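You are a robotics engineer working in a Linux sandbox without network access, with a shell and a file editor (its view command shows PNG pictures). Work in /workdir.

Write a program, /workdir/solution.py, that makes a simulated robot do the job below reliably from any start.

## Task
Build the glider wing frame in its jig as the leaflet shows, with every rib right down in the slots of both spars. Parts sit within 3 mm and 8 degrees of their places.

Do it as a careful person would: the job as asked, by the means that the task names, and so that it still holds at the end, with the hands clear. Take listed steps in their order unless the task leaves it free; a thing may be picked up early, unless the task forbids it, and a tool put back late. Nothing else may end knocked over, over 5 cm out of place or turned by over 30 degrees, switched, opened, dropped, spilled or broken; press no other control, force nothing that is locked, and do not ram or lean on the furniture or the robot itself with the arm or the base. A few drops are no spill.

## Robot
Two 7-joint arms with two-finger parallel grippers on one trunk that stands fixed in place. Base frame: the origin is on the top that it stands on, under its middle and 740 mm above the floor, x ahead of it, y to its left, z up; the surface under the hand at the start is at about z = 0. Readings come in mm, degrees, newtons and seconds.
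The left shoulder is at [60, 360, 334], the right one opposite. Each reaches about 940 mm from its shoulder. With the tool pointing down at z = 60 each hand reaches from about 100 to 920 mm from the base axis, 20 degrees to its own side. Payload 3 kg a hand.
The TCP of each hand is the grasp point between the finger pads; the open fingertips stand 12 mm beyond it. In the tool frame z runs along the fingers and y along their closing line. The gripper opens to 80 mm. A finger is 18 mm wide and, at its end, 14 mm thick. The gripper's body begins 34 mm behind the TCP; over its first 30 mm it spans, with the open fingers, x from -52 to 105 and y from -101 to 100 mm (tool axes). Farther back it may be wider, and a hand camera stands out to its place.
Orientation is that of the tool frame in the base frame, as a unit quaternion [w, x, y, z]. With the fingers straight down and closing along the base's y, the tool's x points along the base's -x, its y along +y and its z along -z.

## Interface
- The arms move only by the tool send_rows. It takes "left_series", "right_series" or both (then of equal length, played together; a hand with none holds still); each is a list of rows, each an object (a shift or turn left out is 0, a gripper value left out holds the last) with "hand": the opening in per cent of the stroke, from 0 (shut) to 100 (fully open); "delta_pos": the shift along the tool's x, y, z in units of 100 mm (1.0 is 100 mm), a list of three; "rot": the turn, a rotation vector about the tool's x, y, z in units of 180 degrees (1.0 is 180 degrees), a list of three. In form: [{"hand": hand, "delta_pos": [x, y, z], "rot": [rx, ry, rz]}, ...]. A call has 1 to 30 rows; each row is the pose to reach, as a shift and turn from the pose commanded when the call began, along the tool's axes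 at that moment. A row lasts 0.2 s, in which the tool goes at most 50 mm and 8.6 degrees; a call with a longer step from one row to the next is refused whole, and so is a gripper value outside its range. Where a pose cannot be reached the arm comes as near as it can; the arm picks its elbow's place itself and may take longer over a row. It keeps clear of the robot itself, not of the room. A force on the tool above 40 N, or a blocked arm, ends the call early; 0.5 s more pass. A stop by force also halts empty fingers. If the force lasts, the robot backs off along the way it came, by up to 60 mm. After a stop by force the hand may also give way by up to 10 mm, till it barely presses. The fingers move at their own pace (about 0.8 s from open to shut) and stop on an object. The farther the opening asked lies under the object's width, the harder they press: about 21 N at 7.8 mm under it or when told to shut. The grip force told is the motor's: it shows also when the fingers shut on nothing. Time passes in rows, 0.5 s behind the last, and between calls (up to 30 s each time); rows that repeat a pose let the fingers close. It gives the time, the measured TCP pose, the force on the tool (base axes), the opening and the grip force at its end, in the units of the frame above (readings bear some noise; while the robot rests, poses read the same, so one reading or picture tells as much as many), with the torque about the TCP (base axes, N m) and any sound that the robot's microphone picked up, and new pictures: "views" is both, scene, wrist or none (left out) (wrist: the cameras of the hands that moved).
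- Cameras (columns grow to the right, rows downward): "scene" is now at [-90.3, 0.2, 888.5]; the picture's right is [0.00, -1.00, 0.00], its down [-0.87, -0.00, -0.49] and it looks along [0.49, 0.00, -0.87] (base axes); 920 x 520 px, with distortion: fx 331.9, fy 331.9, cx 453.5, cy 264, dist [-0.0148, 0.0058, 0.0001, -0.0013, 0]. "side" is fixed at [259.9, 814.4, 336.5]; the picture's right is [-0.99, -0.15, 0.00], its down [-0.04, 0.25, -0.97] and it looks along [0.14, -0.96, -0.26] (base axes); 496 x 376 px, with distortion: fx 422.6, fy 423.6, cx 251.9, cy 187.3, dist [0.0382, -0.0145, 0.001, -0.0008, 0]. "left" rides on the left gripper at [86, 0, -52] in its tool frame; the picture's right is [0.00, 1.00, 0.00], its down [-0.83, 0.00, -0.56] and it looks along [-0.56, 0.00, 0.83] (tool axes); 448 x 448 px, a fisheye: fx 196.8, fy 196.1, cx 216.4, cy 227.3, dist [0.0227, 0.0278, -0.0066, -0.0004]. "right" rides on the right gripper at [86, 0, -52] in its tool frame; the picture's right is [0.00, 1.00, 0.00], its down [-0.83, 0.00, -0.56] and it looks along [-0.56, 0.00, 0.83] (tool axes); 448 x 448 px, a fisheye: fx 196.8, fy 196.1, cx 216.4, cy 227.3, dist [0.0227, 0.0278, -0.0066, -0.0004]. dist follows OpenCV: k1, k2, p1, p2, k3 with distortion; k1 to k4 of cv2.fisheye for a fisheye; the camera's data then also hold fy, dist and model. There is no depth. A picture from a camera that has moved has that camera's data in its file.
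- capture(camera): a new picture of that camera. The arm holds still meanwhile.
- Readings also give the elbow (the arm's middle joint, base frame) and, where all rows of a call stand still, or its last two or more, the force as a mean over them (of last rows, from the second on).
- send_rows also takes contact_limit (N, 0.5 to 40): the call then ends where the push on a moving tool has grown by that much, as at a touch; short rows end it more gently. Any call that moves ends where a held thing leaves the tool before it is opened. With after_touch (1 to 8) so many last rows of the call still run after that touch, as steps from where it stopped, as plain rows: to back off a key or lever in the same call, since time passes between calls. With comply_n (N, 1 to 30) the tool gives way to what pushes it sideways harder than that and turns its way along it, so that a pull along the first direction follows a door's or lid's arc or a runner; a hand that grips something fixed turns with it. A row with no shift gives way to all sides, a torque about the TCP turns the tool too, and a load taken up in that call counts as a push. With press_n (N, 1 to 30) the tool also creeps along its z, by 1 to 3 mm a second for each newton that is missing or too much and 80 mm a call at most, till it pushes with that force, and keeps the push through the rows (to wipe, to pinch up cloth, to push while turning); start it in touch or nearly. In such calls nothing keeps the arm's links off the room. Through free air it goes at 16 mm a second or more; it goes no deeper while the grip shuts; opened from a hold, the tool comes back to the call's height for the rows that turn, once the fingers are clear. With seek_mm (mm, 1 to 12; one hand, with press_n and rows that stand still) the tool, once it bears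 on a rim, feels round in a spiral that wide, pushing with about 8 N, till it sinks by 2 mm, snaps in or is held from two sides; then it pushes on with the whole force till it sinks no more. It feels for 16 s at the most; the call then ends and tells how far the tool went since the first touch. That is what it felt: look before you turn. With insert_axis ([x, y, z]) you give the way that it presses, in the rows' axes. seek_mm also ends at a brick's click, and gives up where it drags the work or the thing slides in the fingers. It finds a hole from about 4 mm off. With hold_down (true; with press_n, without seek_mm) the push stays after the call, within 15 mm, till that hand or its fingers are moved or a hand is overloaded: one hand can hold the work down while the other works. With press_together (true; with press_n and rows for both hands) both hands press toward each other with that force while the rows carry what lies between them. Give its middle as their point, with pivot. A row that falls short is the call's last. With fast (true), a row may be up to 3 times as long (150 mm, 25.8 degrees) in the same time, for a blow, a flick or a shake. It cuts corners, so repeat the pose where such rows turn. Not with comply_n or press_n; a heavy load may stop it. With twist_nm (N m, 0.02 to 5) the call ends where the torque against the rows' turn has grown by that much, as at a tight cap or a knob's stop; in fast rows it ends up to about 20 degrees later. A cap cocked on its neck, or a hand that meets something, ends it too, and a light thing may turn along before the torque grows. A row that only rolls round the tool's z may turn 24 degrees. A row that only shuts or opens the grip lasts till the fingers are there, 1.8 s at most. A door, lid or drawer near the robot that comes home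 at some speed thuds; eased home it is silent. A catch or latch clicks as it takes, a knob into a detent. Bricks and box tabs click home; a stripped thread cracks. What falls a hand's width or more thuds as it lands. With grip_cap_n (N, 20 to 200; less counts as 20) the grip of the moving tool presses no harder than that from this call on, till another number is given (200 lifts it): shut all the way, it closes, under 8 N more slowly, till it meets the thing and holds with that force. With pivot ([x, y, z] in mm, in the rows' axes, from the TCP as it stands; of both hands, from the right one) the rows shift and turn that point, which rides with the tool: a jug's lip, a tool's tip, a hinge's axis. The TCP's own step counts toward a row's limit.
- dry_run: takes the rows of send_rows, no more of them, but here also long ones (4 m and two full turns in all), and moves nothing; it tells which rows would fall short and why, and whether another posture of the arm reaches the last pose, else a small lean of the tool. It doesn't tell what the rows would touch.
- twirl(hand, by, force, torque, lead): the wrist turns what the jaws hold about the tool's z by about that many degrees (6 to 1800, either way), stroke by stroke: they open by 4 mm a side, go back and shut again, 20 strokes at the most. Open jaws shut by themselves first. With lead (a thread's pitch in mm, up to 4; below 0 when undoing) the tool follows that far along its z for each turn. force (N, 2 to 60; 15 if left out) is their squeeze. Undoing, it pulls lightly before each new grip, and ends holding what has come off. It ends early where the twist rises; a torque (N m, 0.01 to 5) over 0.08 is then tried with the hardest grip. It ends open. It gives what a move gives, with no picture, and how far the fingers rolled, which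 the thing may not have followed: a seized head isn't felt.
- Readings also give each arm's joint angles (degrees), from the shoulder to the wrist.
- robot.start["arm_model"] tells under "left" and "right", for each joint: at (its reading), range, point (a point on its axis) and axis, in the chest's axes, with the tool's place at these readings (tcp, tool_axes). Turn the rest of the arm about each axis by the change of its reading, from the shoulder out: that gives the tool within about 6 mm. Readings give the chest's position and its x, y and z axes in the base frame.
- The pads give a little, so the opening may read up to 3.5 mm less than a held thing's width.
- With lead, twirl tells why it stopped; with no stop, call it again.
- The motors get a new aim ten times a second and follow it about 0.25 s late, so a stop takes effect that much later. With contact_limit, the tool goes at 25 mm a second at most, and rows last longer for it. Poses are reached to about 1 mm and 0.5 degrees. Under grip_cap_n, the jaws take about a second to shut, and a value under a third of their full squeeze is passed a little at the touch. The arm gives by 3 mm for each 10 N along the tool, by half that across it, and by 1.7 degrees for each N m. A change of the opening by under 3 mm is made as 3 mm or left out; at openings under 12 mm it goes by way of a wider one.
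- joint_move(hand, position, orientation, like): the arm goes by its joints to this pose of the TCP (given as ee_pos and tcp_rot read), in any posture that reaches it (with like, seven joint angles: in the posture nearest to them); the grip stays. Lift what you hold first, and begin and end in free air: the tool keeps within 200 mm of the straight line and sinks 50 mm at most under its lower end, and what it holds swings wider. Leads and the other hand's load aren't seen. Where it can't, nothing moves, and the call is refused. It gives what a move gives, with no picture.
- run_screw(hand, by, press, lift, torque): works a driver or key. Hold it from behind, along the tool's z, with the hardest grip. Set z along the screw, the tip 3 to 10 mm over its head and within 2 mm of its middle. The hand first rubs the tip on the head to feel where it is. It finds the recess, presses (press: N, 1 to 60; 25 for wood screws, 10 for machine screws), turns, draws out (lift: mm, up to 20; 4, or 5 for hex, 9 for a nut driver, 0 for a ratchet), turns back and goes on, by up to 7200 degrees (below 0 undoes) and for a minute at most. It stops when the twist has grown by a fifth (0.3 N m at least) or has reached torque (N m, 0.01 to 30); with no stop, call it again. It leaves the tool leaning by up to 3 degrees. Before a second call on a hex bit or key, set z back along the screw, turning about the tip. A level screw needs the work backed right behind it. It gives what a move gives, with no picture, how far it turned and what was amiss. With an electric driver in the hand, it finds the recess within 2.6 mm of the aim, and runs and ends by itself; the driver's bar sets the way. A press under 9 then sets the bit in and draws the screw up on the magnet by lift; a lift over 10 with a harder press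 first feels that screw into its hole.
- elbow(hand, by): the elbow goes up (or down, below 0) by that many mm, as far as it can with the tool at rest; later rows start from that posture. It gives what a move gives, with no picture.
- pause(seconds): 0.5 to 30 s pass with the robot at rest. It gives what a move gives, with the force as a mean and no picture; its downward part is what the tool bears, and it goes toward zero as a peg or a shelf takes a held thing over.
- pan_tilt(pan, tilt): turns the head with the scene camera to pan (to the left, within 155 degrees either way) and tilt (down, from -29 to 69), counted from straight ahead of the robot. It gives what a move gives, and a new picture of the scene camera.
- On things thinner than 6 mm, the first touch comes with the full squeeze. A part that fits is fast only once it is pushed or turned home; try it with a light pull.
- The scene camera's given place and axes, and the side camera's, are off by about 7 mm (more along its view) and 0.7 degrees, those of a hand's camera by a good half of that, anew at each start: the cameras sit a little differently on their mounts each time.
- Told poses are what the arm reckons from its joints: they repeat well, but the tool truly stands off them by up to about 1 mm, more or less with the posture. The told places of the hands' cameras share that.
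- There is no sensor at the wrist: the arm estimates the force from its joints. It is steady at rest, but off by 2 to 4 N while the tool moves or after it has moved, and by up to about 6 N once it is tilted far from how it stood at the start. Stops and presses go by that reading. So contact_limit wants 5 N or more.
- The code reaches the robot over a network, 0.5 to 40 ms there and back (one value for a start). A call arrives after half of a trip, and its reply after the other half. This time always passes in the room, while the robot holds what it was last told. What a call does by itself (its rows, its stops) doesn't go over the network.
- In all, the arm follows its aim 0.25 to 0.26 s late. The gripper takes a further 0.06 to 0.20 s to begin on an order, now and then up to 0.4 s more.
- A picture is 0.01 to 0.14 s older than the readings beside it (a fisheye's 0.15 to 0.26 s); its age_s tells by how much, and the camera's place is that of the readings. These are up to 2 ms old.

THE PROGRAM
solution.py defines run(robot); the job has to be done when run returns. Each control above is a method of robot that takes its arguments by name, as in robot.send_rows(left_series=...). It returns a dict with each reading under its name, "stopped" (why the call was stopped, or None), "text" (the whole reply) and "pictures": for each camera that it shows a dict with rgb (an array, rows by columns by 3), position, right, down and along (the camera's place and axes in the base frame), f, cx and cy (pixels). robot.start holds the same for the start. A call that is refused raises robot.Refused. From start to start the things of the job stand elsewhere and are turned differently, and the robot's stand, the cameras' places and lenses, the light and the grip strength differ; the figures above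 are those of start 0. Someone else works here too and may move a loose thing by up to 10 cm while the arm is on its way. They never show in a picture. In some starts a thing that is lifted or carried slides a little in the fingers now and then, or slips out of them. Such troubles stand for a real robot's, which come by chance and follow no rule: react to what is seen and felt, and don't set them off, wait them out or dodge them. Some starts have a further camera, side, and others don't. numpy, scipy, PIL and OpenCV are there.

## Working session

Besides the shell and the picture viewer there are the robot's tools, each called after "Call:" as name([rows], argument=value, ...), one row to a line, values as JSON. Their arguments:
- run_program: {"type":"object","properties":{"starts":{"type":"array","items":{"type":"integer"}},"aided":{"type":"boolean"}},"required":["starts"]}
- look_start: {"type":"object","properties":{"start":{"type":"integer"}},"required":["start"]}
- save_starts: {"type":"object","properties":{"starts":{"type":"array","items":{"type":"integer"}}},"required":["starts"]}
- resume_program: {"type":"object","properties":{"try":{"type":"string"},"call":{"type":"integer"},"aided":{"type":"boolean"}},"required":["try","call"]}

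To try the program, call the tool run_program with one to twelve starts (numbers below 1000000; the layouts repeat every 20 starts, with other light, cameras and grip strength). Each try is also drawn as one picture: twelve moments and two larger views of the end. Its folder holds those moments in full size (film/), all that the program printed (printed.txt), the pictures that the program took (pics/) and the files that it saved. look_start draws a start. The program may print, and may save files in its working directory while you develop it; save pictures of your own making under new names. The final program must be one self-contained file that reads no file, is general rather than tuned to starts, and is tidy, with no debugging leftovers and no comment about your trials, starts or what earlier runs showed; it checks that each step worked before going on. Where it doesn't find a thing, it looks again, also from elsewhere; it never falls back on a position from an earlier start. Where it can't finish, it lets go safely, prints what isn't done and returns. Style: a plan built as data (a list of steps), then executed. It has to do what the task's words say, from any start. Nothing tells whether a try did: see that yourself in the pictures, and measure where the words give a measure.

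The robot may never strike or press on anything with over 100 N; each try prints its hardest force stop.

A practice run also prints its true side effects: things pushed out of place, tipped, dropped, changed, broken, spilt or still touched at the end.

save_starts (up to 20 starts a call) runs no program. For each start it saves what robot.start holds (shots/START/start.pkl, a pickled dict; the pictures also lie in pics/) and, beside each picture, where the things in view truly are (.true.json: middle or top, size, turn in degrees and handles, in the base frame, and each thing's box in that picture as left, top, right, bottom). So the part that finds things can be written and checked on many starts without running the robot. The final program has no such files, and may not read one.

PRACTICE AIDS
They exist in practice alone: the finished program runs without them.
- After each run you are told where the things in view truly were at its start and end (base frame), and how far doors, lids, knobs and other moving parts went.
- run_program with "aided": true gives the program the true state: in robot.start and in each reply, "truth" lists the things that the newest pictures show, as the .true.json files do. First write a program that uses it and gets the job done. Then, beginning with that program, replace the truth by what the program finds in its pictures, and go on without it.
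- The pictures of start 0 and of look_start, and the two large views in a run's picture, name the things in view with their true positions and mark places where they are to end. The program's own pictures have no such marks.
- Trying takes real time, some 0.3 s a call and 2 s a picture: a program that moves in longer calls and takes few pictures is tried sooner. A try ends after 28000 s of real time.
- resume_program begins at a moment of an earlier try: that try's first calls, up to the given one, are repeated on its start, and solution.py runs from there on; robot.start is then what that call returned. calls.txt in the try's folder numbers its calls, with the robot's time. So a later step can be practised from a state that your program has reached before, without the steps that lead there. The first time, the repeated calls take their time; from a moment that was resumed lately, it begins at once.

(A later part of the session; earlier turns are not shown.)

```bash
cd /workdir; sed -n 1,340p src/e_bench.py
```

```text
# ---------------------------------------------------------------- finding, taking and fitting parts

HEAD_TURNS = [(0, 0), (18, -4), (-18, -4), (0, -12)]
LOOSE_SEARCH = [(0, 0), (0, 1.5), (0, -1.5), (-1.5, 0), (1.5, 0), (0, 3), (0, -3)]
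RIB_STARTED = 6.8   # no higher than this over its seat, a rib is in the main spar's slot


MEETING = np.array([380, 0, 145])   # where the hands pass a part from one to the other
SPARE_PLACES = [Pose((x, side * y, -BOARD_HEIGHT), turn(Z, yaw)) for x, y in ((95, 223), (345, 300), (345, 260), (345, 340), (290, 300))
                for side in (1, -1) for yaw in (0, 180, 90, -90, 45, -45)]
DRAGS = np.array([way * np.array(shift) for shift in ((0, 25, 0), (60, 0, 0), (100, 0, 0), (0, 60, 0), (140, 0, 0)) for way in (1, -1)])


@dataclass
class Grasp:
    """How to take a part: the tool's pose, the part's pose in the tool, and the fingers' gap when open and when shut, give or take play."""
    tool: Pose
    held: Pose
    opening: float
    width: float
    play: float = 1.5

    @property
    def up(self):
        return unit(Z - self.tool.R[2, 1] * self.tool.R[:, 1])

    @property
    def ready(self):
        return self.tool.shifted(45 * self.up)


class Bench:
    """What is known of the bench, and the skills for working at it."""

    def __init__(self, robot):
        self.robot = robot
        self.left, self.right = Arm(robot, 'left'), Arm(robot, 'right')
        self.head_error = Pose()
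        self.jig = self.leaflet = None
        self.loose = {kind: [] for kind in KINDS}
        self.seated = []
        self.astray = False     # whether the part in work, the first loose one of its kind, may lie anyhow
        self.tried = []         # poses of the tool in which it did not get that part
        self.origin = Pose()    # where that part was last lifted
        self.last_arm = self.left

    # -- what stands where

    def fitted(self):
        """The parts already in their seats, as bodies."""
        return [(kind.shape, self.jig * seat) for kind, seat in self.seated]

    def fixed(self):
        return [(JIG_SHAPE, self.jig), (LEAFLET_SHAPE, self.leaflet)] + self.fitted()

    def lookalikes(self):
        """What has the colours of loose parts but is none."""
        return [(JIG_RIM, self.jig), (LEAFLET_SHAPE, self.leaflet)] + self.fitted()

    def is_seated(self, seat):
        return any(seat is other for _, other in self.seated)

    def missing(self, kind):
        return kind.count - sum(other is kind for other, _ in self.seated)

    def mislay(self, kind, pose):
        """Notes that the part in work has come to lie somewhere about this pose."""
        self.loose[kind].insert(0, kind.upright(pose))
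        self.astray = True

    def bodies(self, without=None):
        """All that can hide a part or be knocked, but for the loose part with the pose without."""
        loose = [(kind.shape, pose) for kind, poses in self.loose.items() for pose in poses[:self.missing(kind)] if pose is not without]
        return self.fixed() + [(RAILS, self.jig)] + loose

    def room(self, arm, tool, points, bodies):
        """How far these points of the tool stay from everything, up to 20 mm; less where the pose strains the arm."""
        wrist, points = clearance([arm.wrist(tool)], [(LEAFLET_SHAPE, self.leaflet)]) - WRIST_RADIUS, tool(points)
        hands = np.linalg.norm((tool.p - self.parking(self.other(arm)).p)[:2]) - HANDS_APART
        return min(clearance(points, bodies + [(KEEP_OUT, self.jig)]), points[:, 2].min(), wrist, hands, 20 - 10 * arm.strain(tool))

    # -- moving about

    def arms_for(self, kind, pose):
        """Both arms, first the one that is better placed for the part."""
        return (self.right, self.left) if self.jig.inv()(pose(kind.middle))[1] < -150 else (self.left, self.right)

    def other(self, arm):
        return self.left if arm is self.right else self.right

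    def alone(self, arm):
        """The arm, once the other one is out of its way."""
        self.park(self.other(arm))
        return arm

    def travel(self, arm, goal, opening=None):
        """Takes the hand to the goal by the first of several ways that keeps clear, else by the clearest."""
        def ways():
            yield [goal]
            for height in (120, 300) if arm.kind else (120,):
                first, last = (pose.shifted(max(0, height - pose.p[2]) * Z) for pose in (start, goal))
                yield [first, last, goal]
                enter, leave = (pose.shifted((175 - self.jig.inv()(pose.p)[0]) * self.jig.R @ X) for pose in (first, last))
                halfway = Pose((enter.p + leave.p) / 2, attitude())
                halfway.R = attitude(arm.sign * ((arm.twist(start) + arm.twist(goal)) / 2 - arm.twist(halfway)))
                yield [first, enter, halfway, leave, last, goal]

        start, bodies = arm.aim, self.bodies()
        points = np.r_[HAND_POINTS, finger_points(max(arm.gap, opening or 0))[::5]]
        if arm.kind:
            points = np.r_[points, arm.held(arm.kind.shape.points[::3])]
        enough = min(self.room(arm, pose, points, bodies) for pose in (start, goal)) - 1
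        best = (-np.inf, None)
        for way in ways():
            room = min(self.room(arm, pose, points, bodies) for pose in path(start, way, 25, 15))
            best = max(best, (room, way), key=lambda option: option[0])
            if room >= enough:
                break
        arm.cruise(best[1], 32 if arm.kind else 48, opening)

    def parking(self, arm):
        return self.jig * Pose((265, 340 * arm.sign, 250), attitude())

    def park(self, *arms):
        for arm in arms:
            if arm.aim.off(self.parking(arm))[0] > 10:
                self.travel(arm, self.parking(arm))
            arm.unwind(20)

    def draw_back(self):
        """Takes both hands from where they began, first toward the robot and then to the sides."""
        for arm in (self.left, self.right):
            arm.move(arm.aim.shifted((min(0, 500 - arm.aim.p[0]), 0, 20)), self.parking(arm), opening=22)

    # -- the head's camera

    def head_views(self, first=0):
        """Pictures from the head, each time turned another way."""
        middle = self.jig((150, 0, 0)) if self.jig else 400 * X
        for pan, tilt in HEAD_TURNS[first:] + HEAD_TURNS[:first]:
            reply = self.robot.pan_tilt(pan=float(np.degrees(np.arctan2(middle[1], middle[0] + 90)) + pan), tilt=62 + tilt)
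            view = View(reply['pictures']['scene'])
            view.pose = view.pose * self.head_error
            yield view

    def spot_jig(self):
        """A view from the head that shows the jig, and the jig's pose in it."""
        for view in self.head_views():
            for _, rough in sweep([view], GREEN, JIG_PATTERN, [], (450, 0), 400, 3, np.arange(-90, 90, 1.5), (BOARD_HEIGHT,))[:2]:
                pose, share = fit_lines(JIG_LINES, rough, [view], [], (5, 5, 0, 0, 0, 2), np.zeros(6), (3, 2))
                if share > 0.45:
                    return view, pose
        raise Trouble('the jig is not to be seen')

    def find_jig(self):
        self.jig = self.spot_jig()[1]

    def find_leaflet(self):
        for view in self.head_views():
            for score, pose in sweep([view], INK, LEAFLET_PATTERN, [(JIG_SHAPE, self.jig)], (550, 0), 300, 2, range(-45, 46))[:1]:
                if score > 0.45:
                    self.leaflet = pose
                    return
        raise Trouble('the leaflet is not to be seen')

    def calibrate_head(self):
        """Corrects the head's camera till it sees the jig where the hands' cameras do."""
        view, seen = self.spot_jig()
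        told, view.pose = view.pose, self.jig * seen.inv() * view.pose
        fit_lines(JIG_LINES, self.jig, [view], [], np.zeros(6), (7, 7, 10, 0.5, 0.5, 0.5), (2, 2))
        self.head_error = self.head_error * told.inv() * view.pose

    def take_stock(self, attempt=0):
        """Lists for each kind the places where such a part is seen, the likeliest first.

        Later attempts look with the head turned another way, and with the hands' cameras.
        """
        views = [next(self.head_views(attempt % len(HEAD_TURNS)))]
        if attempt > 1:
            views += [self.left.look(), self.right.look()]
        masks = self.lookalikes() if attempt else self.fixed()
        for kind in filter(self.missing, KINDS):
            yaws, lifts = np.arange(-90, 90 if kind.reversible else 270, 1.5), (0 if kind is SADDLE else 8,)
            peaks = [peak for view in views for peak in sweep([view], kind.paint, kind.pattern, masks, self.jig((170, 0, 0)), 430, 3, yaws, lifts)]
            self.loose[kind] = []
            for score, pose in sorted(peaks, key=lambda peak: -peak[0]):
                taken = [(kind.shape, other) for other in self.loose[kind]] + [(KEEP_OUT, self.jig)]
                if score > 0.3 and clearance(pose([kind.middle]), taken) > 10:
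                    self.loose[kind].append(pose if abs(pose.yaw) <= 90 else kind.turned(pose, 180))

    # -- the hands' cameras

    def calibrate(self, side):
        """Shows the jig's lines to a hand's camera from several sides: this fixes both the camera and the jig."""
        arm = getattr(self, side)
        for height in (90, 125):
            views = []
            for yaw, pitch in ((-55, 25), (0, 14), (90, 28), (90, -15)):
                R = attitude(-arm.sign * yaw, pitch)
                self.travel(arm, self.jig * Pose((45, 0, height) + turn(Z, -arm.sign * yaw) @ (pitch + 20, 0, 0), R))
                views.append(arm.look())
            yaws = self.jig.yaw + np.arange(-4, 4.1, 0.5)
            for _, rough in sweep(views, GREEN, JIG_PATTERN, [], self.jig.p, 50, 1.5, yaws, (BOARD_HEIGHT,))[:1]:
                pose, share = fit_lines(JIG_LINES, rough, views, [], (10, 10, 2, 0, 0, 2), (4, 4, 4, 0.5, 0.5, 0.5), (12, 6, 3, 2))
                if share > 0.6:
                    arm.mount = arm.pose.inv() * views[-1].pose
                    if arm is self.left:
                        self.jig = Pose((*pose.p[:2], BOARD_HEIGHT), pose.R)
                    arm.correct(self.jig.p - pose.p)
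                    self.park(arm)
                    return
        raise Trouble(f"the {side} hand's camera does not make out the jig's lines")

    def viewpoint(self, arm, kind, pose, views=()):
        """A pose of the tool from which its camera sees the whole part, from above and from one side: another side than in the views."""
        points, bodies, cover = np.r_[HAND_POINTS, finger_points(arm.gap)[::5]], self.bodies(), hand_cover(arm.gap)
        part, options = pose(kind.shape.points[::7]), []
        for yaw, pitch, bearing, height in itertools.product(range(0, 360, 45), (0, 14), range(0, 360, 45), (140, 175)):
            R = attitude(pose.yaw + yaw, pitch)
            tool = Pose(pose(kind.middle + 75 * turn(Z, bearing) @ Y) + height * Z - R @ arm.mount.p, R)
            camera = tool * arm.mount
            seen = (unit(part - camera.p) @ camera.R[:, 2] > 0.55) & ~hidden(part, camera.p, [(cover, tool)])
            cost = 30 * (1 - seen.mean()) + 0.03 * (height - 140) + 4 * min(bearing % 180, -bearing % 180) / 45
            cost += sum(8 * (1 - ramp(abs((camera.p - view.pose.p) @ pose.R @ Y), 0, 100)) for view in views)
            cost += 0.01 * abs(arm.twist(tool)) + 0.005 * np.linalg.norm(tool.p - self.jig((100, 0, 0)))
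            options.append((self.room(arm, tool, points, bodies) - cost, tool))
        merit, tool = max(options, key=lambda option: option[0])
        if merit < 0:
            raise Trouble(f'there is no room to look at the {kind.name}')
        return tool

    def match(self, kind, pose, views, others):
        """Fits an upright part that stands within a few mm of the pose. Returns its pose and how well it fits."""
        yaw = 600 / kind.length
        for spans, blur in (((8, 5, 7, 0, 0, yaw), 1.5), ((3, 1.5, 2.5, 0, 0, yaw / 3), 1), ((12, 0, 0, 0, 0, 0), 1)):
            pose = align(kind.painted, kind.paint, pose, views, others + [(kind.shape, pose)], spans, blur)
        return refine(kind.shape, pose, views, others, (2, 2, 2, 0.5, 0.2, 2))

    def look_at(self, kind, pose, views=()):
        """A view of the upright part in this pose, from another side than the views."""
        arm = self.alone(self.arms_for(kind, pose)[0])
        self.travel(arm, self.viewpoint(arm, kind, pose, views), kind.openings[0])
        return arm.look()

    def recognise(self, kind, near, others):
        """The pose of a part that stands upright within a hand's width or so of the pose near, or None."""
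        for _ in range(3):
            view, yaws = self.look_at(kind, near), np.arange(0, 180 if kind.reversible else 360, 1.0)
            peaks = [peak for lift in (0, 8)
                     for _, peak in sweep([view], kind.paint, kind.pattern, self.lookalikes(), near(kind.middle), 170, 2, yaws, (lift,))[:2]]
            turns = (0, 90) if kind is SADDLE else (0,) if kind.reversible else (0, 180)
            fits = [self.match(kind, kind.turned(start, yaw), [view], others) for start in [near] + peaks for yaw in turns]
            pose, share = max(fits, key=lambda fit: fit[1])
            if share < 0.5:
                return None
            if kind.apart(pose, near) < 40:
                return pose
            near = pose

    def locate(self, kind, near, others):
        """The pose of a part that lies anyhow within two hands' widths of the pose near, or None."""
        alike = [body for body in others if body[0] is kind.shape]
        masks = [(JIG_RIM, self.jig), (LEAFLET_SHAPE, self.leaflet)] + alike
        best, views = (near, 0), []
        for again in range(4):
            aim = kind.upright(best[0])
            for _ in range(2):
                views.append(self.look_at(kind, aim, views))
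            fits = [(pose, score) for pose, score in make_out(kind, views, [best[0], self.origin], masks, others)
                    if all(kind.apart(pose, other) > 6 for _, other in alike)]
            pose, score = fits[0] if fits else (near, 0)
            if again and score > 0.5 and kind.apart(pose, best[0]) < 40:
                return kind.squared(pose)
            best = max(best, (pose, score), key=lambda fit: fit[1])
            views = views if kind.apart(best[0], aim) < 50 and len(views) < 4 else []

    def confirm(self, kind, view, pose, others):
        """Corrects the part's place across and its turn in a view along it. Returns its pose and how well it fits."""
        pose = align(kind.painted, kind.paint, pose, [view], others + [(kind.shape, pose)], (0, 2, 0, 0, 0, 150 / kind.length))
        return refine(kind.shape, pose, [view], others, (0.2, 2, 0.1, 0.5, 0.1, 2))

    def jig_in(self, view, parts, others):
        """The jig's pose as the view shows it by these seated parts. That takes the arm's own error out of a measurement."""
        if len(parts) < 2:
            return self.jig
        return refine(joined([(kind.shape, seat) for kind, seat in parts]), self.jig, [view], others, (1, 1, 0.3, 0, 0, 0.2))[0]

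    # -- taking a part

    def untried(self, tool):
        return not any(np.linalg.norm(tool.p - other.p) < 20 and abs(tool.R[:, 1] @ other.R[:, 1]) > 0.9 for other in self.tried)

    def plan_grasp(self, arm, kind, pose, others, seat, least=0.25):
        """The grasp of an upright part with enough room, both here and at the seat, that leans least; None if there is none."""
        if (np.abs(pose.R[2] - Z) > (0.2, 0.09, 1)).any():
            return None
        options = []
        for way, (rank, (pitch, roll)) in itertools.product(kind.twins(pose), enumerate(kind.leans)):
            held, slope = Pose(kind.grip, attitude(0, pitch)).inv(), np.degrees(np.arcsin(-way.R[2, 0]))
            tipped = Pose(way.p + kind.width / 2 * abs(np.sin(np.radians(roll))) * Z, turn(Z, way.yaw) @ turn(Y, slope) @ turn(X, roll))
            tool = tipped * held.inv()
            hand = min(self.room(arm, at, HAND_POINTS, others) for at in (tool, tool.shifted(45 * tipped.R @ Z)))
            if seat:
                hand = min(hand, self.room(arm, self.seat_for(arm, kind, seat, held) * held.inv(), HAND_POINTS, self.fixed()))
            for opening, aside in itertools.product(kind.openings, (0, 1, -1)):
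                grasp = Grasp(tool * Pose(aside * Y), held, opening, kind.width)
                tips = grasp.tool(finger_points(opening))
                fingers = min(clearance(tips, others + [(kind.shape, pose)]), tips[:, 2].min())
                options.append((min(hand / 10, fingers / 2.5, 1) - 0.005 * rank - 0.05 * abs(aside) - 1e-4 * abs(arm.twist(tool)), grasp))
        merit, grasp = max(options, key=lambda option: option[0])
        return grasp if merit > least and self.untried(grasp.tool) else None

    def seat_for(self, arm, kind, seat, held):
        """The part's pose in its seat, the way round that suits the arm."""
        return min(kind.twins(self.jig * seat), key=lambda pose: abs(arm.twist(pose * held.inv())))

    def pick(self, kind, seat):
        """Takes a loose part of the kind, ready to go into the seat, and returns the arm that holds it.

        Of two ribs it takes the one across the jig from the seat. A place where the hand finds nothing is struck off.
        """
        self.park(self.left, self.right)
        places = self.loose[kind]
        for _ in range(8):
            if not places:
                break
            if not self.astray:
                first = min(places[:self.missing(kind)], key=lambda place: self.jig.inv()(place.p)[1] * seat.p[1])
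                places.sort(key=lambda place: place is not first)
            others = self.bodies(without=places[0])
            places[0] = pose = not self.astray and self.recognise(kind, places[0], others) or self.locate(kind, places[0], others)
            was_astray, self.astray = self.astray, bool(pose)
            if not pose:
                del places[0]
                if was_astray:
                    break
                continue
            arm, grasp = next(((arm, grasp) for arm in self.arms_for(kind, pose)
                               if (grasp := self.plan_grasp(arm, kind, pose, others, seat))), (None, None))
            if not grasp:
```

```bash
cd /workdir; sed -n 340,670p src/e_bench.py; cat src/f_plan.py
```

```text
            if not grasp:
                self.bring_up(kind, pose, others, seat)
                continue
            self.travel(self.alone(arm), grasp.ready, grasp.opening)
            pose, share = self.confirm(kind, arm.look(), pose, others)
            if share > 0.35 or was_astray:
                self.take(arm, kind, share > 0.35 and self.plan_grasp(arm, kind, pose, others, seat) or grasp)
                return arm
        raise Trouble(f'no {kind.name} is to be found')

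    def clasp(self, arm, kind, grasp):
        """Lowers the open fingers round the part and closes them. Where a tip catches at a narrow gap, it tries a little to either side."""
        self.travel(arm, grasp.ready, grasp.opening)
        for aside in (0, 1, -1, 2, -2):
            tool = grasp.tool * Pose(aside * Y)
            near = tool.shifted(15 * grasp.up)
            arm.send(between(arm.aim, near, 10, 8) + between(near, tool, 5, 8), contact_limit=12)
            short = arm.pose.off(tool)[0]
            if not 3 < short < 10:
                break
        if short > 3:
            raise Trouble(f'the fingers meet something at the {kind.name}')
        arm.grip(0)
        if not -3 < arm.gap - grasp.width < grasp.play:
            arm.grip(grasp.opening)
            raise Trouble(f'the fingers have missed the {kind.name}')
        slip = grasp.held.to(arm.pose.inv() * grasp.tool * grasp.held)
        arm.kind, arm.held = kind, grasp.held.nudged(slip * (1, 0, 1, 0, 1, 0))

    def take(self, arm, kind, grasp):
        """Grips the first loose part of the kind and lifts it."""
        self.tried.append(grasp.tool)
        self.clasp(arm, kind, grasp)
        self.origin, self.astray, self.tried = self.loose[kind].pop(0), False, []
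        arm.move(arm.aim.shifted(15 * grasp.up), pace=5)
        arm.move(grasp.ready, pace=15)

    # -- standing a part up again

    def makeshift_grasps(self, kind, pose):
        """Ways to take a part as it lies, each with what it costs. From each of them the hands can work round to the part's top."""
        for side, pitch, station in itertools.product(kind.sides, (0, 15, -15, -25, 45), kind.stations):
            axes = pose.R @ side
            if axes[2, 2] < 0.5:
                continue
            tips, width = kind.hold(side @ attitude(0, pitch), station)
            if kind.needs_turning(tips.inv()) and not kind.next_hold(tips.inv()):
                continue
            roll = np.degrees(np.arctan2(axes[2, 1], axes[2, 2]))
            skews = {(round(-share * roll / 5) * 5, 0) for share in (0, 0.5, 1)} | {(0, yaw) for yaw in (15, -15, 28, -28) if not kind.slender}
            for (roll, yaw), depth in itertools.product(skews, (11, 6)):
                sink = width / 2 * abs(np.sin(np.radians(roll)))
                deeper = Pose((depth + sink - 12) * Z)
                tool = Pose(pose(tips.p), axes @ turn(X, roll) @ turn(Z, yaw) @ attitude(0, pitch)) * deeper
                from_top, tilt = np.degrees(np.arccos(np.clip((-tips.R[2, 2], -tool.R[2, 2]), -1, 1)))
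                cost = 3 * min(from_top, 90) + 2 * tilt + abs(station) + 3 * abs(roll + yaw) - 15 * depth
                if sink < 6 and abs(roll) <= 35 and self.untried(tool):
                    yield cost / 1000, Grasp(tool, (tips * deeper).inv(), 0, width, 3 + abs(yaw) / 2)

    def improvise(self, kind, pose, others):
        """The arm and the makeshift grasp that do best for room and cost; None if none has room."""
        best, close = (-np.inf, None), [body for body in others if clearance(pose(kind.shape.points[::5]), [body]) < 60]
        for cost, grasp in sorted(self.makeshift_grasps(kind, pose), key=lambda option: option[0]):
            if 1 - cost < best[0]:
                break
            rooms = {}
            for opening in np.minimum(grasp.width + np.array((10, 7, 16, 24)), 80):
                tips = grasp.tool.shifted(4 * grasp.up)(finger_points(opening))
                rooms[opening] = min(clearance(tips, close + [(kind.shape, pose)]), tips[:, 2].min(), 3)
            grasp.opening = max(rooms, key=rooms.get)
            for arm in (self.left, self.right) if rooms[grasp.opening] > 1.5 else ():
                hand = min(self.room(arm, at, HAND_POINTS, others) for at in (grasp.tool, grasp.ready))
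                merit = min(hand / 12, rooms[grasp.opening] / 3) - cost - 5e-4 * abs(arm.twist(grasp.tool) + 40)
                if hand > 5 and merit > best[0]:
                    best = (merit, (arm, grasp))
        return best[1]

    def bring_up(self, kind, pose, others, seat):
        """Does something toward having the part stand upright with room around it."""
        choice = len(self.tried) % 4 < 3 and self.improvise(kind, pose, others)
        if not choice:
            return self.drag(kind, pose, others)
        arm, grasp = choice
        self.take(self.alone(arm), kind, grasp)
        while kind.needs_turning(arm.held):
            arm = self.hand_over(arm)
        self.put_aside(arm, seat)

    def hand_over(self, giver):
        """Passes the held part to the other hand, which takes it a quarter turn nearer its top. Returns that hand's arm."""
        kind, taker = giver.kind, self.other(giver)
        tips, width = kind.next_hold(giver.held)
        first, second = giver.held.inv(), tips * Pose(-Z)
        along, up = np.sign(first.R[0, 0]) * X, -unit(unit(first.R[:, 2] * (0, 1, 1)) + second.R[:, 2])
        R = turn(Z, 90 * giver.sign) @ np.array([along, np.cross(up, along), up])
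        self.travel(giver, Pose(MEETING - R @ (first.p + second.p) / 2, R) * first)
        self.clasp(taker, kind, Grasp(giver.pose * giver.held * second, second.inv(), width + 24, width, 3))
        giver.let_go(giver.gap + 20, -60 * giver.aim.R @ Z)
        return self.alone(taker)

    def touch_down(self, arm, tool, opening=None):
        """Brings the hand down gently till it bears on something, which is expected about this pose. Returns how far above the pose that is."""
        self.travel(arm, tool.shifted(35 * Z), opening)
        arm.send(between(arm.aim, tool.shifted(14 * Z), 6, 8), contact_limit=12)
        return arm.press(tool, -5, 8)

    def put_aside(self, arm, seat=None):
        """Sets the held part down, as upright as the hand allows, in a free place from which it can be taken to the seat."""
        def resting(pitch):
            part = Pose(R=attitude(0, pitch)) * arm.held
            return part.shifted(-part(kind.middle) * (1, 1, 0) - part(kind.shape.points)[:, 2].min() * Z)

        def suits(place):
            return (kind.apart(place, self.origin) > 20 and clearance(place(kind.shape.points[::3]), others) > 12
                    and self.room(arm, place * arm.held.inv(), HAND_POINTS, others) > 5
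                    and any(self.plan_grasp(taker, kind, kind.upright(place, 0), others, seat, 0.7) for taker in (self.left, self.right)))

        kind, others = arm.kind, self.bodies()
        rests = [part for part in map(resting, range(-30, 46)) if (part * arm.held.inv())(HAND_POINTS)[:, 2].min() > 6]
        rest = min(rests, key=lambda part: part(kind.middle)[2] - 40 * part.R[2, 2], default=resting(0))
        place = next(filter(suits, (self.jig * spare * rest for spare in SPARE_PLACES)), None)
        if not place:
            raise Trouble(f'there is no room to set the {kind.name} down')
        self.touch_down(arm, place * arm.held.inv())
        self.mislay(kind, place)
        arm.let_go(min(arm.gap + 16, 80), 45 * Z)

    def drag(self, kind, pose, others):
        """Slides a part that cannot be gripped, under the closed fingertips, to where it can."""
        frame, points = kind.upright(pose), pose(kind.shape.points)
        middle = points[np.abs(kind.shape.points[:, 0] - kind.middle[0]) < 20]
        top = middle[middle[:, 2] > middle[:, 2].max() - 2].mean(0)
        for shift in DRAGS @ frame.R.T:
            options = []
            for arm, yaw, pitch, aside in itertools.product((self.left, self.right), range(0, 360, 90), (0, -10, -20, -28, 20), (0, 6, -6)):
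                tool = Pose(top + aside * frame.R @ Y, attitude(frame.yaw + yaw, pitch)) * Pose((9 * np.sign(pitch), 0, -12))
                ends = (tool, tool.shifted(shift))
                fingers = min(clearance(at.shifted(2 * Z)(finger_points(0)), others) for at in ends)
                if fingers > 1.5 and self.untried(ends[1]):
                    hand = min(self.room(arm, at, HAND_POINTS, others) for at in ends)
                    options.append((min(hand, 10) - 0.05 * abs(pitch) - 0.2 * abs(aside) - 0.005 * abs(arm.twist(tool)), arm, tool))
            merit, arm, tool = max(options, key=lambda option: option[0], default=(0, None, None))
            if merit > 2 and clearance(points + shift + 3 * Z, others) > 0 and self.improvise(kind, pose.shifted(shift), others):
                self.tried.append(tool.shifted(shift))
                pressed = tool.shifted((self.touch_down(self.alone(arm), tool, 0) - 1.5) * Z)
                arm.send(path(arm.aim, [pressed, pressed.shifted(shift)], 5, 8), contact_limit=20)
                self.loose[kind][0] = pose.shifted((arm.pose.p - tool.p) * (1, 1, 0))
                return arm.move(arm.aim.shifted(5 * Z), arm.aim.shifted(45 * Z), pace=15)
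        self.tried = []
        raise Trouble(f'there is no room to take the {kind.name}')

    # -- fitting a part

    def level(self, arm, seat):
        """Rests the held rib on top of both spars, beside its slots. That undoes a swing in the fingers and tells its height there."""
        rest = self.jig * seat * Pose((9, 12 * np.sign(seat.p[1]), 19.4), turn(Y, 5.5))
        home = rest * arm.held.inv()
        arm.held = home.shifted(self.touch_down(arm, home) * Z).inv() * rest
        arm.move(arm.aim.shifted(20 * Z), pace=10)

    def line_up(self, arm, seat, height, slack):
        """Holds the part this high over its seat and measures both in one picture. slack: how far it may have moved in the fingers.

        Returns the pose in which the tool has the part in its seat.
        """
        kind = arm.kind
        seat = self.jig.inv() * self.seat_for(arm, kind, seat, arm.held)
        over = (self.jig * seat * arm.held.inv()).shifted(height * Z)
        if arm.aim.off(over)[0] > 40:
            self.travel(arm, over.shifted(25 * Z))
        arm.move(over, pace=10, contact_limit=12)
        view, pose = arm.look(), arm.pose * arm.held
        for share, blur, doubt in ((1, 1.5, 0.1), (1 / 3, 1, 0.02)):
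            pose = align(kind.shape.lengthwise(), kind.paint, pose, [view], [], np.multiply(slack, share), blur, doubt)
        pose, _ = refine(kind.shape, pose, [view], self.fitted(), np.maximum(np.multiply(slack, 0.12), (0, 0.4, 0.3, 0.5, 0.2, 0.3)))
        arm.held = arm.pose.inv() * pose
        return self.jig_in(view, self.seated, [(kind.shape, pose)]) * seat * arm.held.inv()

    def try_at(self, arm, home, offset, height, goal, force):
        """Lowers the held part from the height toward goal, at an offset from its seat. Returns the height reached."""
        spot = home.shifted(self.jig.R @ (*offset, 0))
        arm.send(between(arm.aim, spot.shifted(height * Z), 3, 8) + [spot.shifted(height * Z)])
        return arm.press(spot, goal, force)

    def insert(self, arm, seat, clear):
        """Lowers a part that fits loosely from the height clear into its seat. Where it bears on something, it is lifted and measured anew."""
        for offset in LOOSE_SEARCH:
            home = self.line_up(arm, seat, clear + 8, (9, 0, 8, 0, 12 if arm.kind is SADDLE else 6, 0))
            if self.try_at(arm, home, offset, clear + 2, -5, 11) < clear / 3:
                return
            arm.send(between(arm.aim, arm.aim.shifted((home.p[2] + clear + 15 - arm.aim.p[2]) * Z), 5, 8))
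        raise Trouble(f'the {arm.kind.name} does not go into its seat')

    def start_rib(self, arm, seat):
        """Pushes the held rib, nose down, onto the main spar. Its notch grips the spar, so from then on it is not drawn back."""
        for along in (0, -1.5, 1.5):
            self.level(arm, seat)
            home = self.line_up(arm, seat * Pose(R=turn(Y, -6)), 28, (8, 0, 0, 0, 0, 0))
            height = self.try_at(arm, home, (along, 0), 22, RIB_STARTED - 1.3, 22)
            if height < 14:
                return self.find_slot(arm, Pose((arm.pose.p[0], *home.p[1:]), home.R), height)
            arm.send(between(arm.aim, home.shifted(40 * Z), 5, 8))
        raise Trouble(f'the {arm.kind.name} does not go onto the main spar')

    def find_slot(self, arm, home, height):
        """Works a rib that bears on the rim of its slot along the spar, each way in turn, till it sinks in."""
        def slid():
            return (arm.pose.p - home.p) @ self.jig.R @ Y

        before = np.inf
        for way in (arm.sign, -arm.sign, arm.sign):
            pull = 1.3
            while height > RIB_STARTED and way * slid() < 3.5 and pull < 12:
                sinking = height < before - 0.7
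                pull += 0 if sinking else 1.2
                before, height = height, self.try_at(arm, home, (0, slid() if sinking else way * pull), height, RIB_STARTED - 1.3, 22)

    def release(self, arm, seat, away):
        """Leaves the held part in its seat."""
        self.seated.append((arm.kind, seat))
        self.last_arm = arm
        arm.let_go(max(13, 1.6 * arm.kind.width), away * Z)

    def lay(self, kind, seat, clear):
        """Fits a spar, the tube or the saddle, which goes home while it is held."""
        if not self.is_seated(seat):
            arm = self.pick(kind, seat)
            self.insert(arm, seat, clear)
            self.release(arm, seat, 50)
        return self.check(self.last_arm, kind, seat)

    def slot_in(self, kind, seat):
        """Fits a rib, which is started while it is held and then pressed home."""
        if not self.is_seated(seat):
            arm = self.pick(kind, seat)
            self.start_rib(arm, seat)
            self.release(arm, seat, 20)
        self.press_home(self.last_arm, kind, seat, 13)

    def press_home(self, arm, kind, seat, proud):
        """Presses a rib, which stands up to proud mm high, into both spars in turn with one fingertip."""
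        outline = kind.shape.points[:, ::2]

        def press(x, above, goal, force):
            under = outline[np.abs(outline[:, 0] - x) < 9]
            tips = self.jig * seat * Pose((x, 5.5, (under[:, 1] + np.tan(np.radians(10)) * (under[:, 0] - x)).max()), attitude(0, 10))
            home = tips.nudged((0, 0, -12, 0, 0, 0))
            over = Pose((*home.p[:2], BOARD_HEIGHT + outline[:, 1].max() + 12 + proud + 8), home.R)
            if arm.aim.off(over)[0] > 100:
                self.travel(arm, over.shifted(20 * Z), 0)
            arm.move(over, pace=25, opening=0)
            arm.move(home.shifted((above + 2) * Z), pace=4)
            height = arm.press(home, goal, force)
            arm.move(over, pace=10)
            return height

        rear = press(REAR_AT, proud, 2.5, 20) if proud > 5 else proud
        main = min(proud, 6)
        for force in (20, 28, 32):
            main = press(-5, main + 1, -3, force)
            rear = press(REAR_AT, rear + 1, -3, force)
            if max(main, rear) < 1.4:
                break
        arm.move(arm.aim.shifted(30 * Z))
        if not all(-2 < height < 2.2 for height in (main, rear)):
            raise Trouble(f'the {kind.name} stands {main:.1f} mm high at the main spar and {rear:.1f} mm at the rear one')

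    def press_ribs(self):
        """Feels that each rib is still right down, and presses it again."""
        self.park(self.right)
        for kind, seat in sorted((part for part in self.seated if not part[0].reversible), key=lambda part: part[1].p[1]):
            self.press_home(self.left, kind, seat, 4)

    def check(self, arm, kind, seat):
        """Looks whether a fitted part is in its seat, and returns how far along itself it is off."""
        self.travel(arm, self.viewpoint(arm, kind, self.jig * seat))
        view, rest = arm.look(), [part for part in self.seated if part[1] is not seat]
        jig = self.jig_in(view, rest, [(kind.shape, self.jig * seat)])
        pose, others = jig * seat, [(other.shape, jig * at) for other, at in rest]
        start = align(kind.painted, kind.paint, pose, [view], others + [(kind.shape, pose)], (25 if kind is TUBE else 5, 0, 0, 0, 0, 0))
        seen, share = refine(kind.shape, start, [view], others, (2, 0.7, 0.5, 1, 0.3, 0.3))
        off = np.abs(pose.to(seen))
        if share < 0.35 or (off > (30 if kind is TUBE else 3, 3, 3, 8, 3, 3)).any():
            self.seated.remove((kind, seat))
            self.mislay(kind, seen)
            raise Trouble(f'the {kind.name} is not in its seat')
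        return pose.to(seen)[0]

    def lay_tube(self, kind, seat, clear):
        """Lays the tube in the notches, and slides it along them till it stands out alike at both ends."""
        off, held = self.lay(kind, seat, clear), Pose(kind.grip, attitude()).inv()
        arm = self.last_arm
        tool = self.seat_for(arm, kind, seat, held) * held.inv()
        for _ in range(3):
            if abs(off) < 1.3:
                break
            self.travel(arm, tool.shifted(45 * Z), 13)
            arm.move(tool, pace=10, contact_limit=12)
            arm.grip(0)
            arm.move(tool.shifted(-off * (self.jig * seat).R @ X), pace=2)
            arm.let_go(13, 50 * Z)
            off = self.check(arm, kind, seat)
        if abs(off) > 2:
            raise Trouble(f'the {kind.name} lies {abs(off):.1f} mm off the middle')

    def hands_clear(self):
        """Lifts the hands off the work, sets down what one of them still holds, and parks them."""
        for arm in sorted((self.left, self.right), key=lambda arm: bool(arm.kind)):
            if arm.aim.p[2] < 90 or arm.aim.off(self.other(arm).aim)[0] < 150:
                arm.move(arm.aim.shifted(2 * Z), arm.aim.shifted(-35 * arm.aim.R @ Z), pace=6)
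            if arm.kind:
                self.put_aside(arm)
            self.park(arm)

    def recover(self, attempt):
        """Makes ready for another attempt: hands clear and, unless a part is known to have gone astray, a fresh look at where the parts are."""
        for arm in (self.left, self.right):
            if arm.dropped:
                self.mislay(*arm.dropped)
                arm.dropped = None
        if self.jig:
            self.hands_clear()
        if self.leaflet and not self.astray:
            self.take_stock(attempt)
# ---------------------------------------------------------------- the job


def along_span(x, z):
    return Pose((x, 0, z), turn(Z, 90))


PLAN = [
    ('find the jig', Bench.find_jig, {}),
    ('draw the hands back', Bench.draw_back, {}),
    ('find the leaflet', Bench.find_leaflet, {}),
    ("calibrate the left hand's camera", Bench.calibrate, {'side': 'left'}),
    ("calibrate the right hand's camera", Bench.calibrate, {'side': 'right'}),
    ("calibrate the head's camera", Bench.calibrate_head, {}),
    ('measure where the leaflet stands', Bench.find_leaflet, {}),
    ('find the parts', Bench.take_stock, {}),
    ('rear spar into the jig', Bench.lay, {'kind': REAR_SPAR, 'seat': along_span(REAR_AT, 0), 'clear': 12}),
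    ('main spar into the jig', Bench.lay, {'kind': MAIN_SPAR, 'seat': along_span(0, 0), 'clear': 12}),
    *[(f'{side} {kind.name} into both spars', Bench.slot_in, {'kind': kind, 'seat': Pose(sign * station * Y)})
      for kind, station in zip((ORANGE_RIB, WHITE_RIB, BLUE_RIB), STATIONS) for side, sign in (('right', -1), ('left', 1))],
    ('every rib right down', Bench.press_ribs, {}),
    ('carbon tube into the notches', Bench.lay_tube, {'kind': TUBE, 'seat': along_span(TUBE_AT, TUBE_SEAT), 'clear': 14}),
    ('servo saddle astride the rear spar', Bench.lay, {'kind': SADDLE, 'seat': along_span(REAR_AT, 0), 'clear': 25}),
    ('hands clear', Bench.hands_clear, {}),
]


ATTEMPTS = 12


def carry_out(bench, name, skill, arguments):
    """Does one step of the plan, if need be in several attempts. Tells whether it is done."""
    for attempt in range(ATTEMPTS):
        try:
            if attempt:
                bench.recover(attempt)
            skill(bench, **arguments)
            return True
        except (Trouble, bench.robot.Refused) as trouble:
            print(f'{name}: {trouble}')
    return False


def run(robot):
    bench = Bench(robot)
    for number, step in enumerate(PLAN):
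        if not carry_out(bench, *step):
            print('Not done:', '; '.join(name for name, _, _ in PLAN[number:]))
            carry_out(bench, *PLAN[-1])
            return
    print('The wing frame is built.')
```

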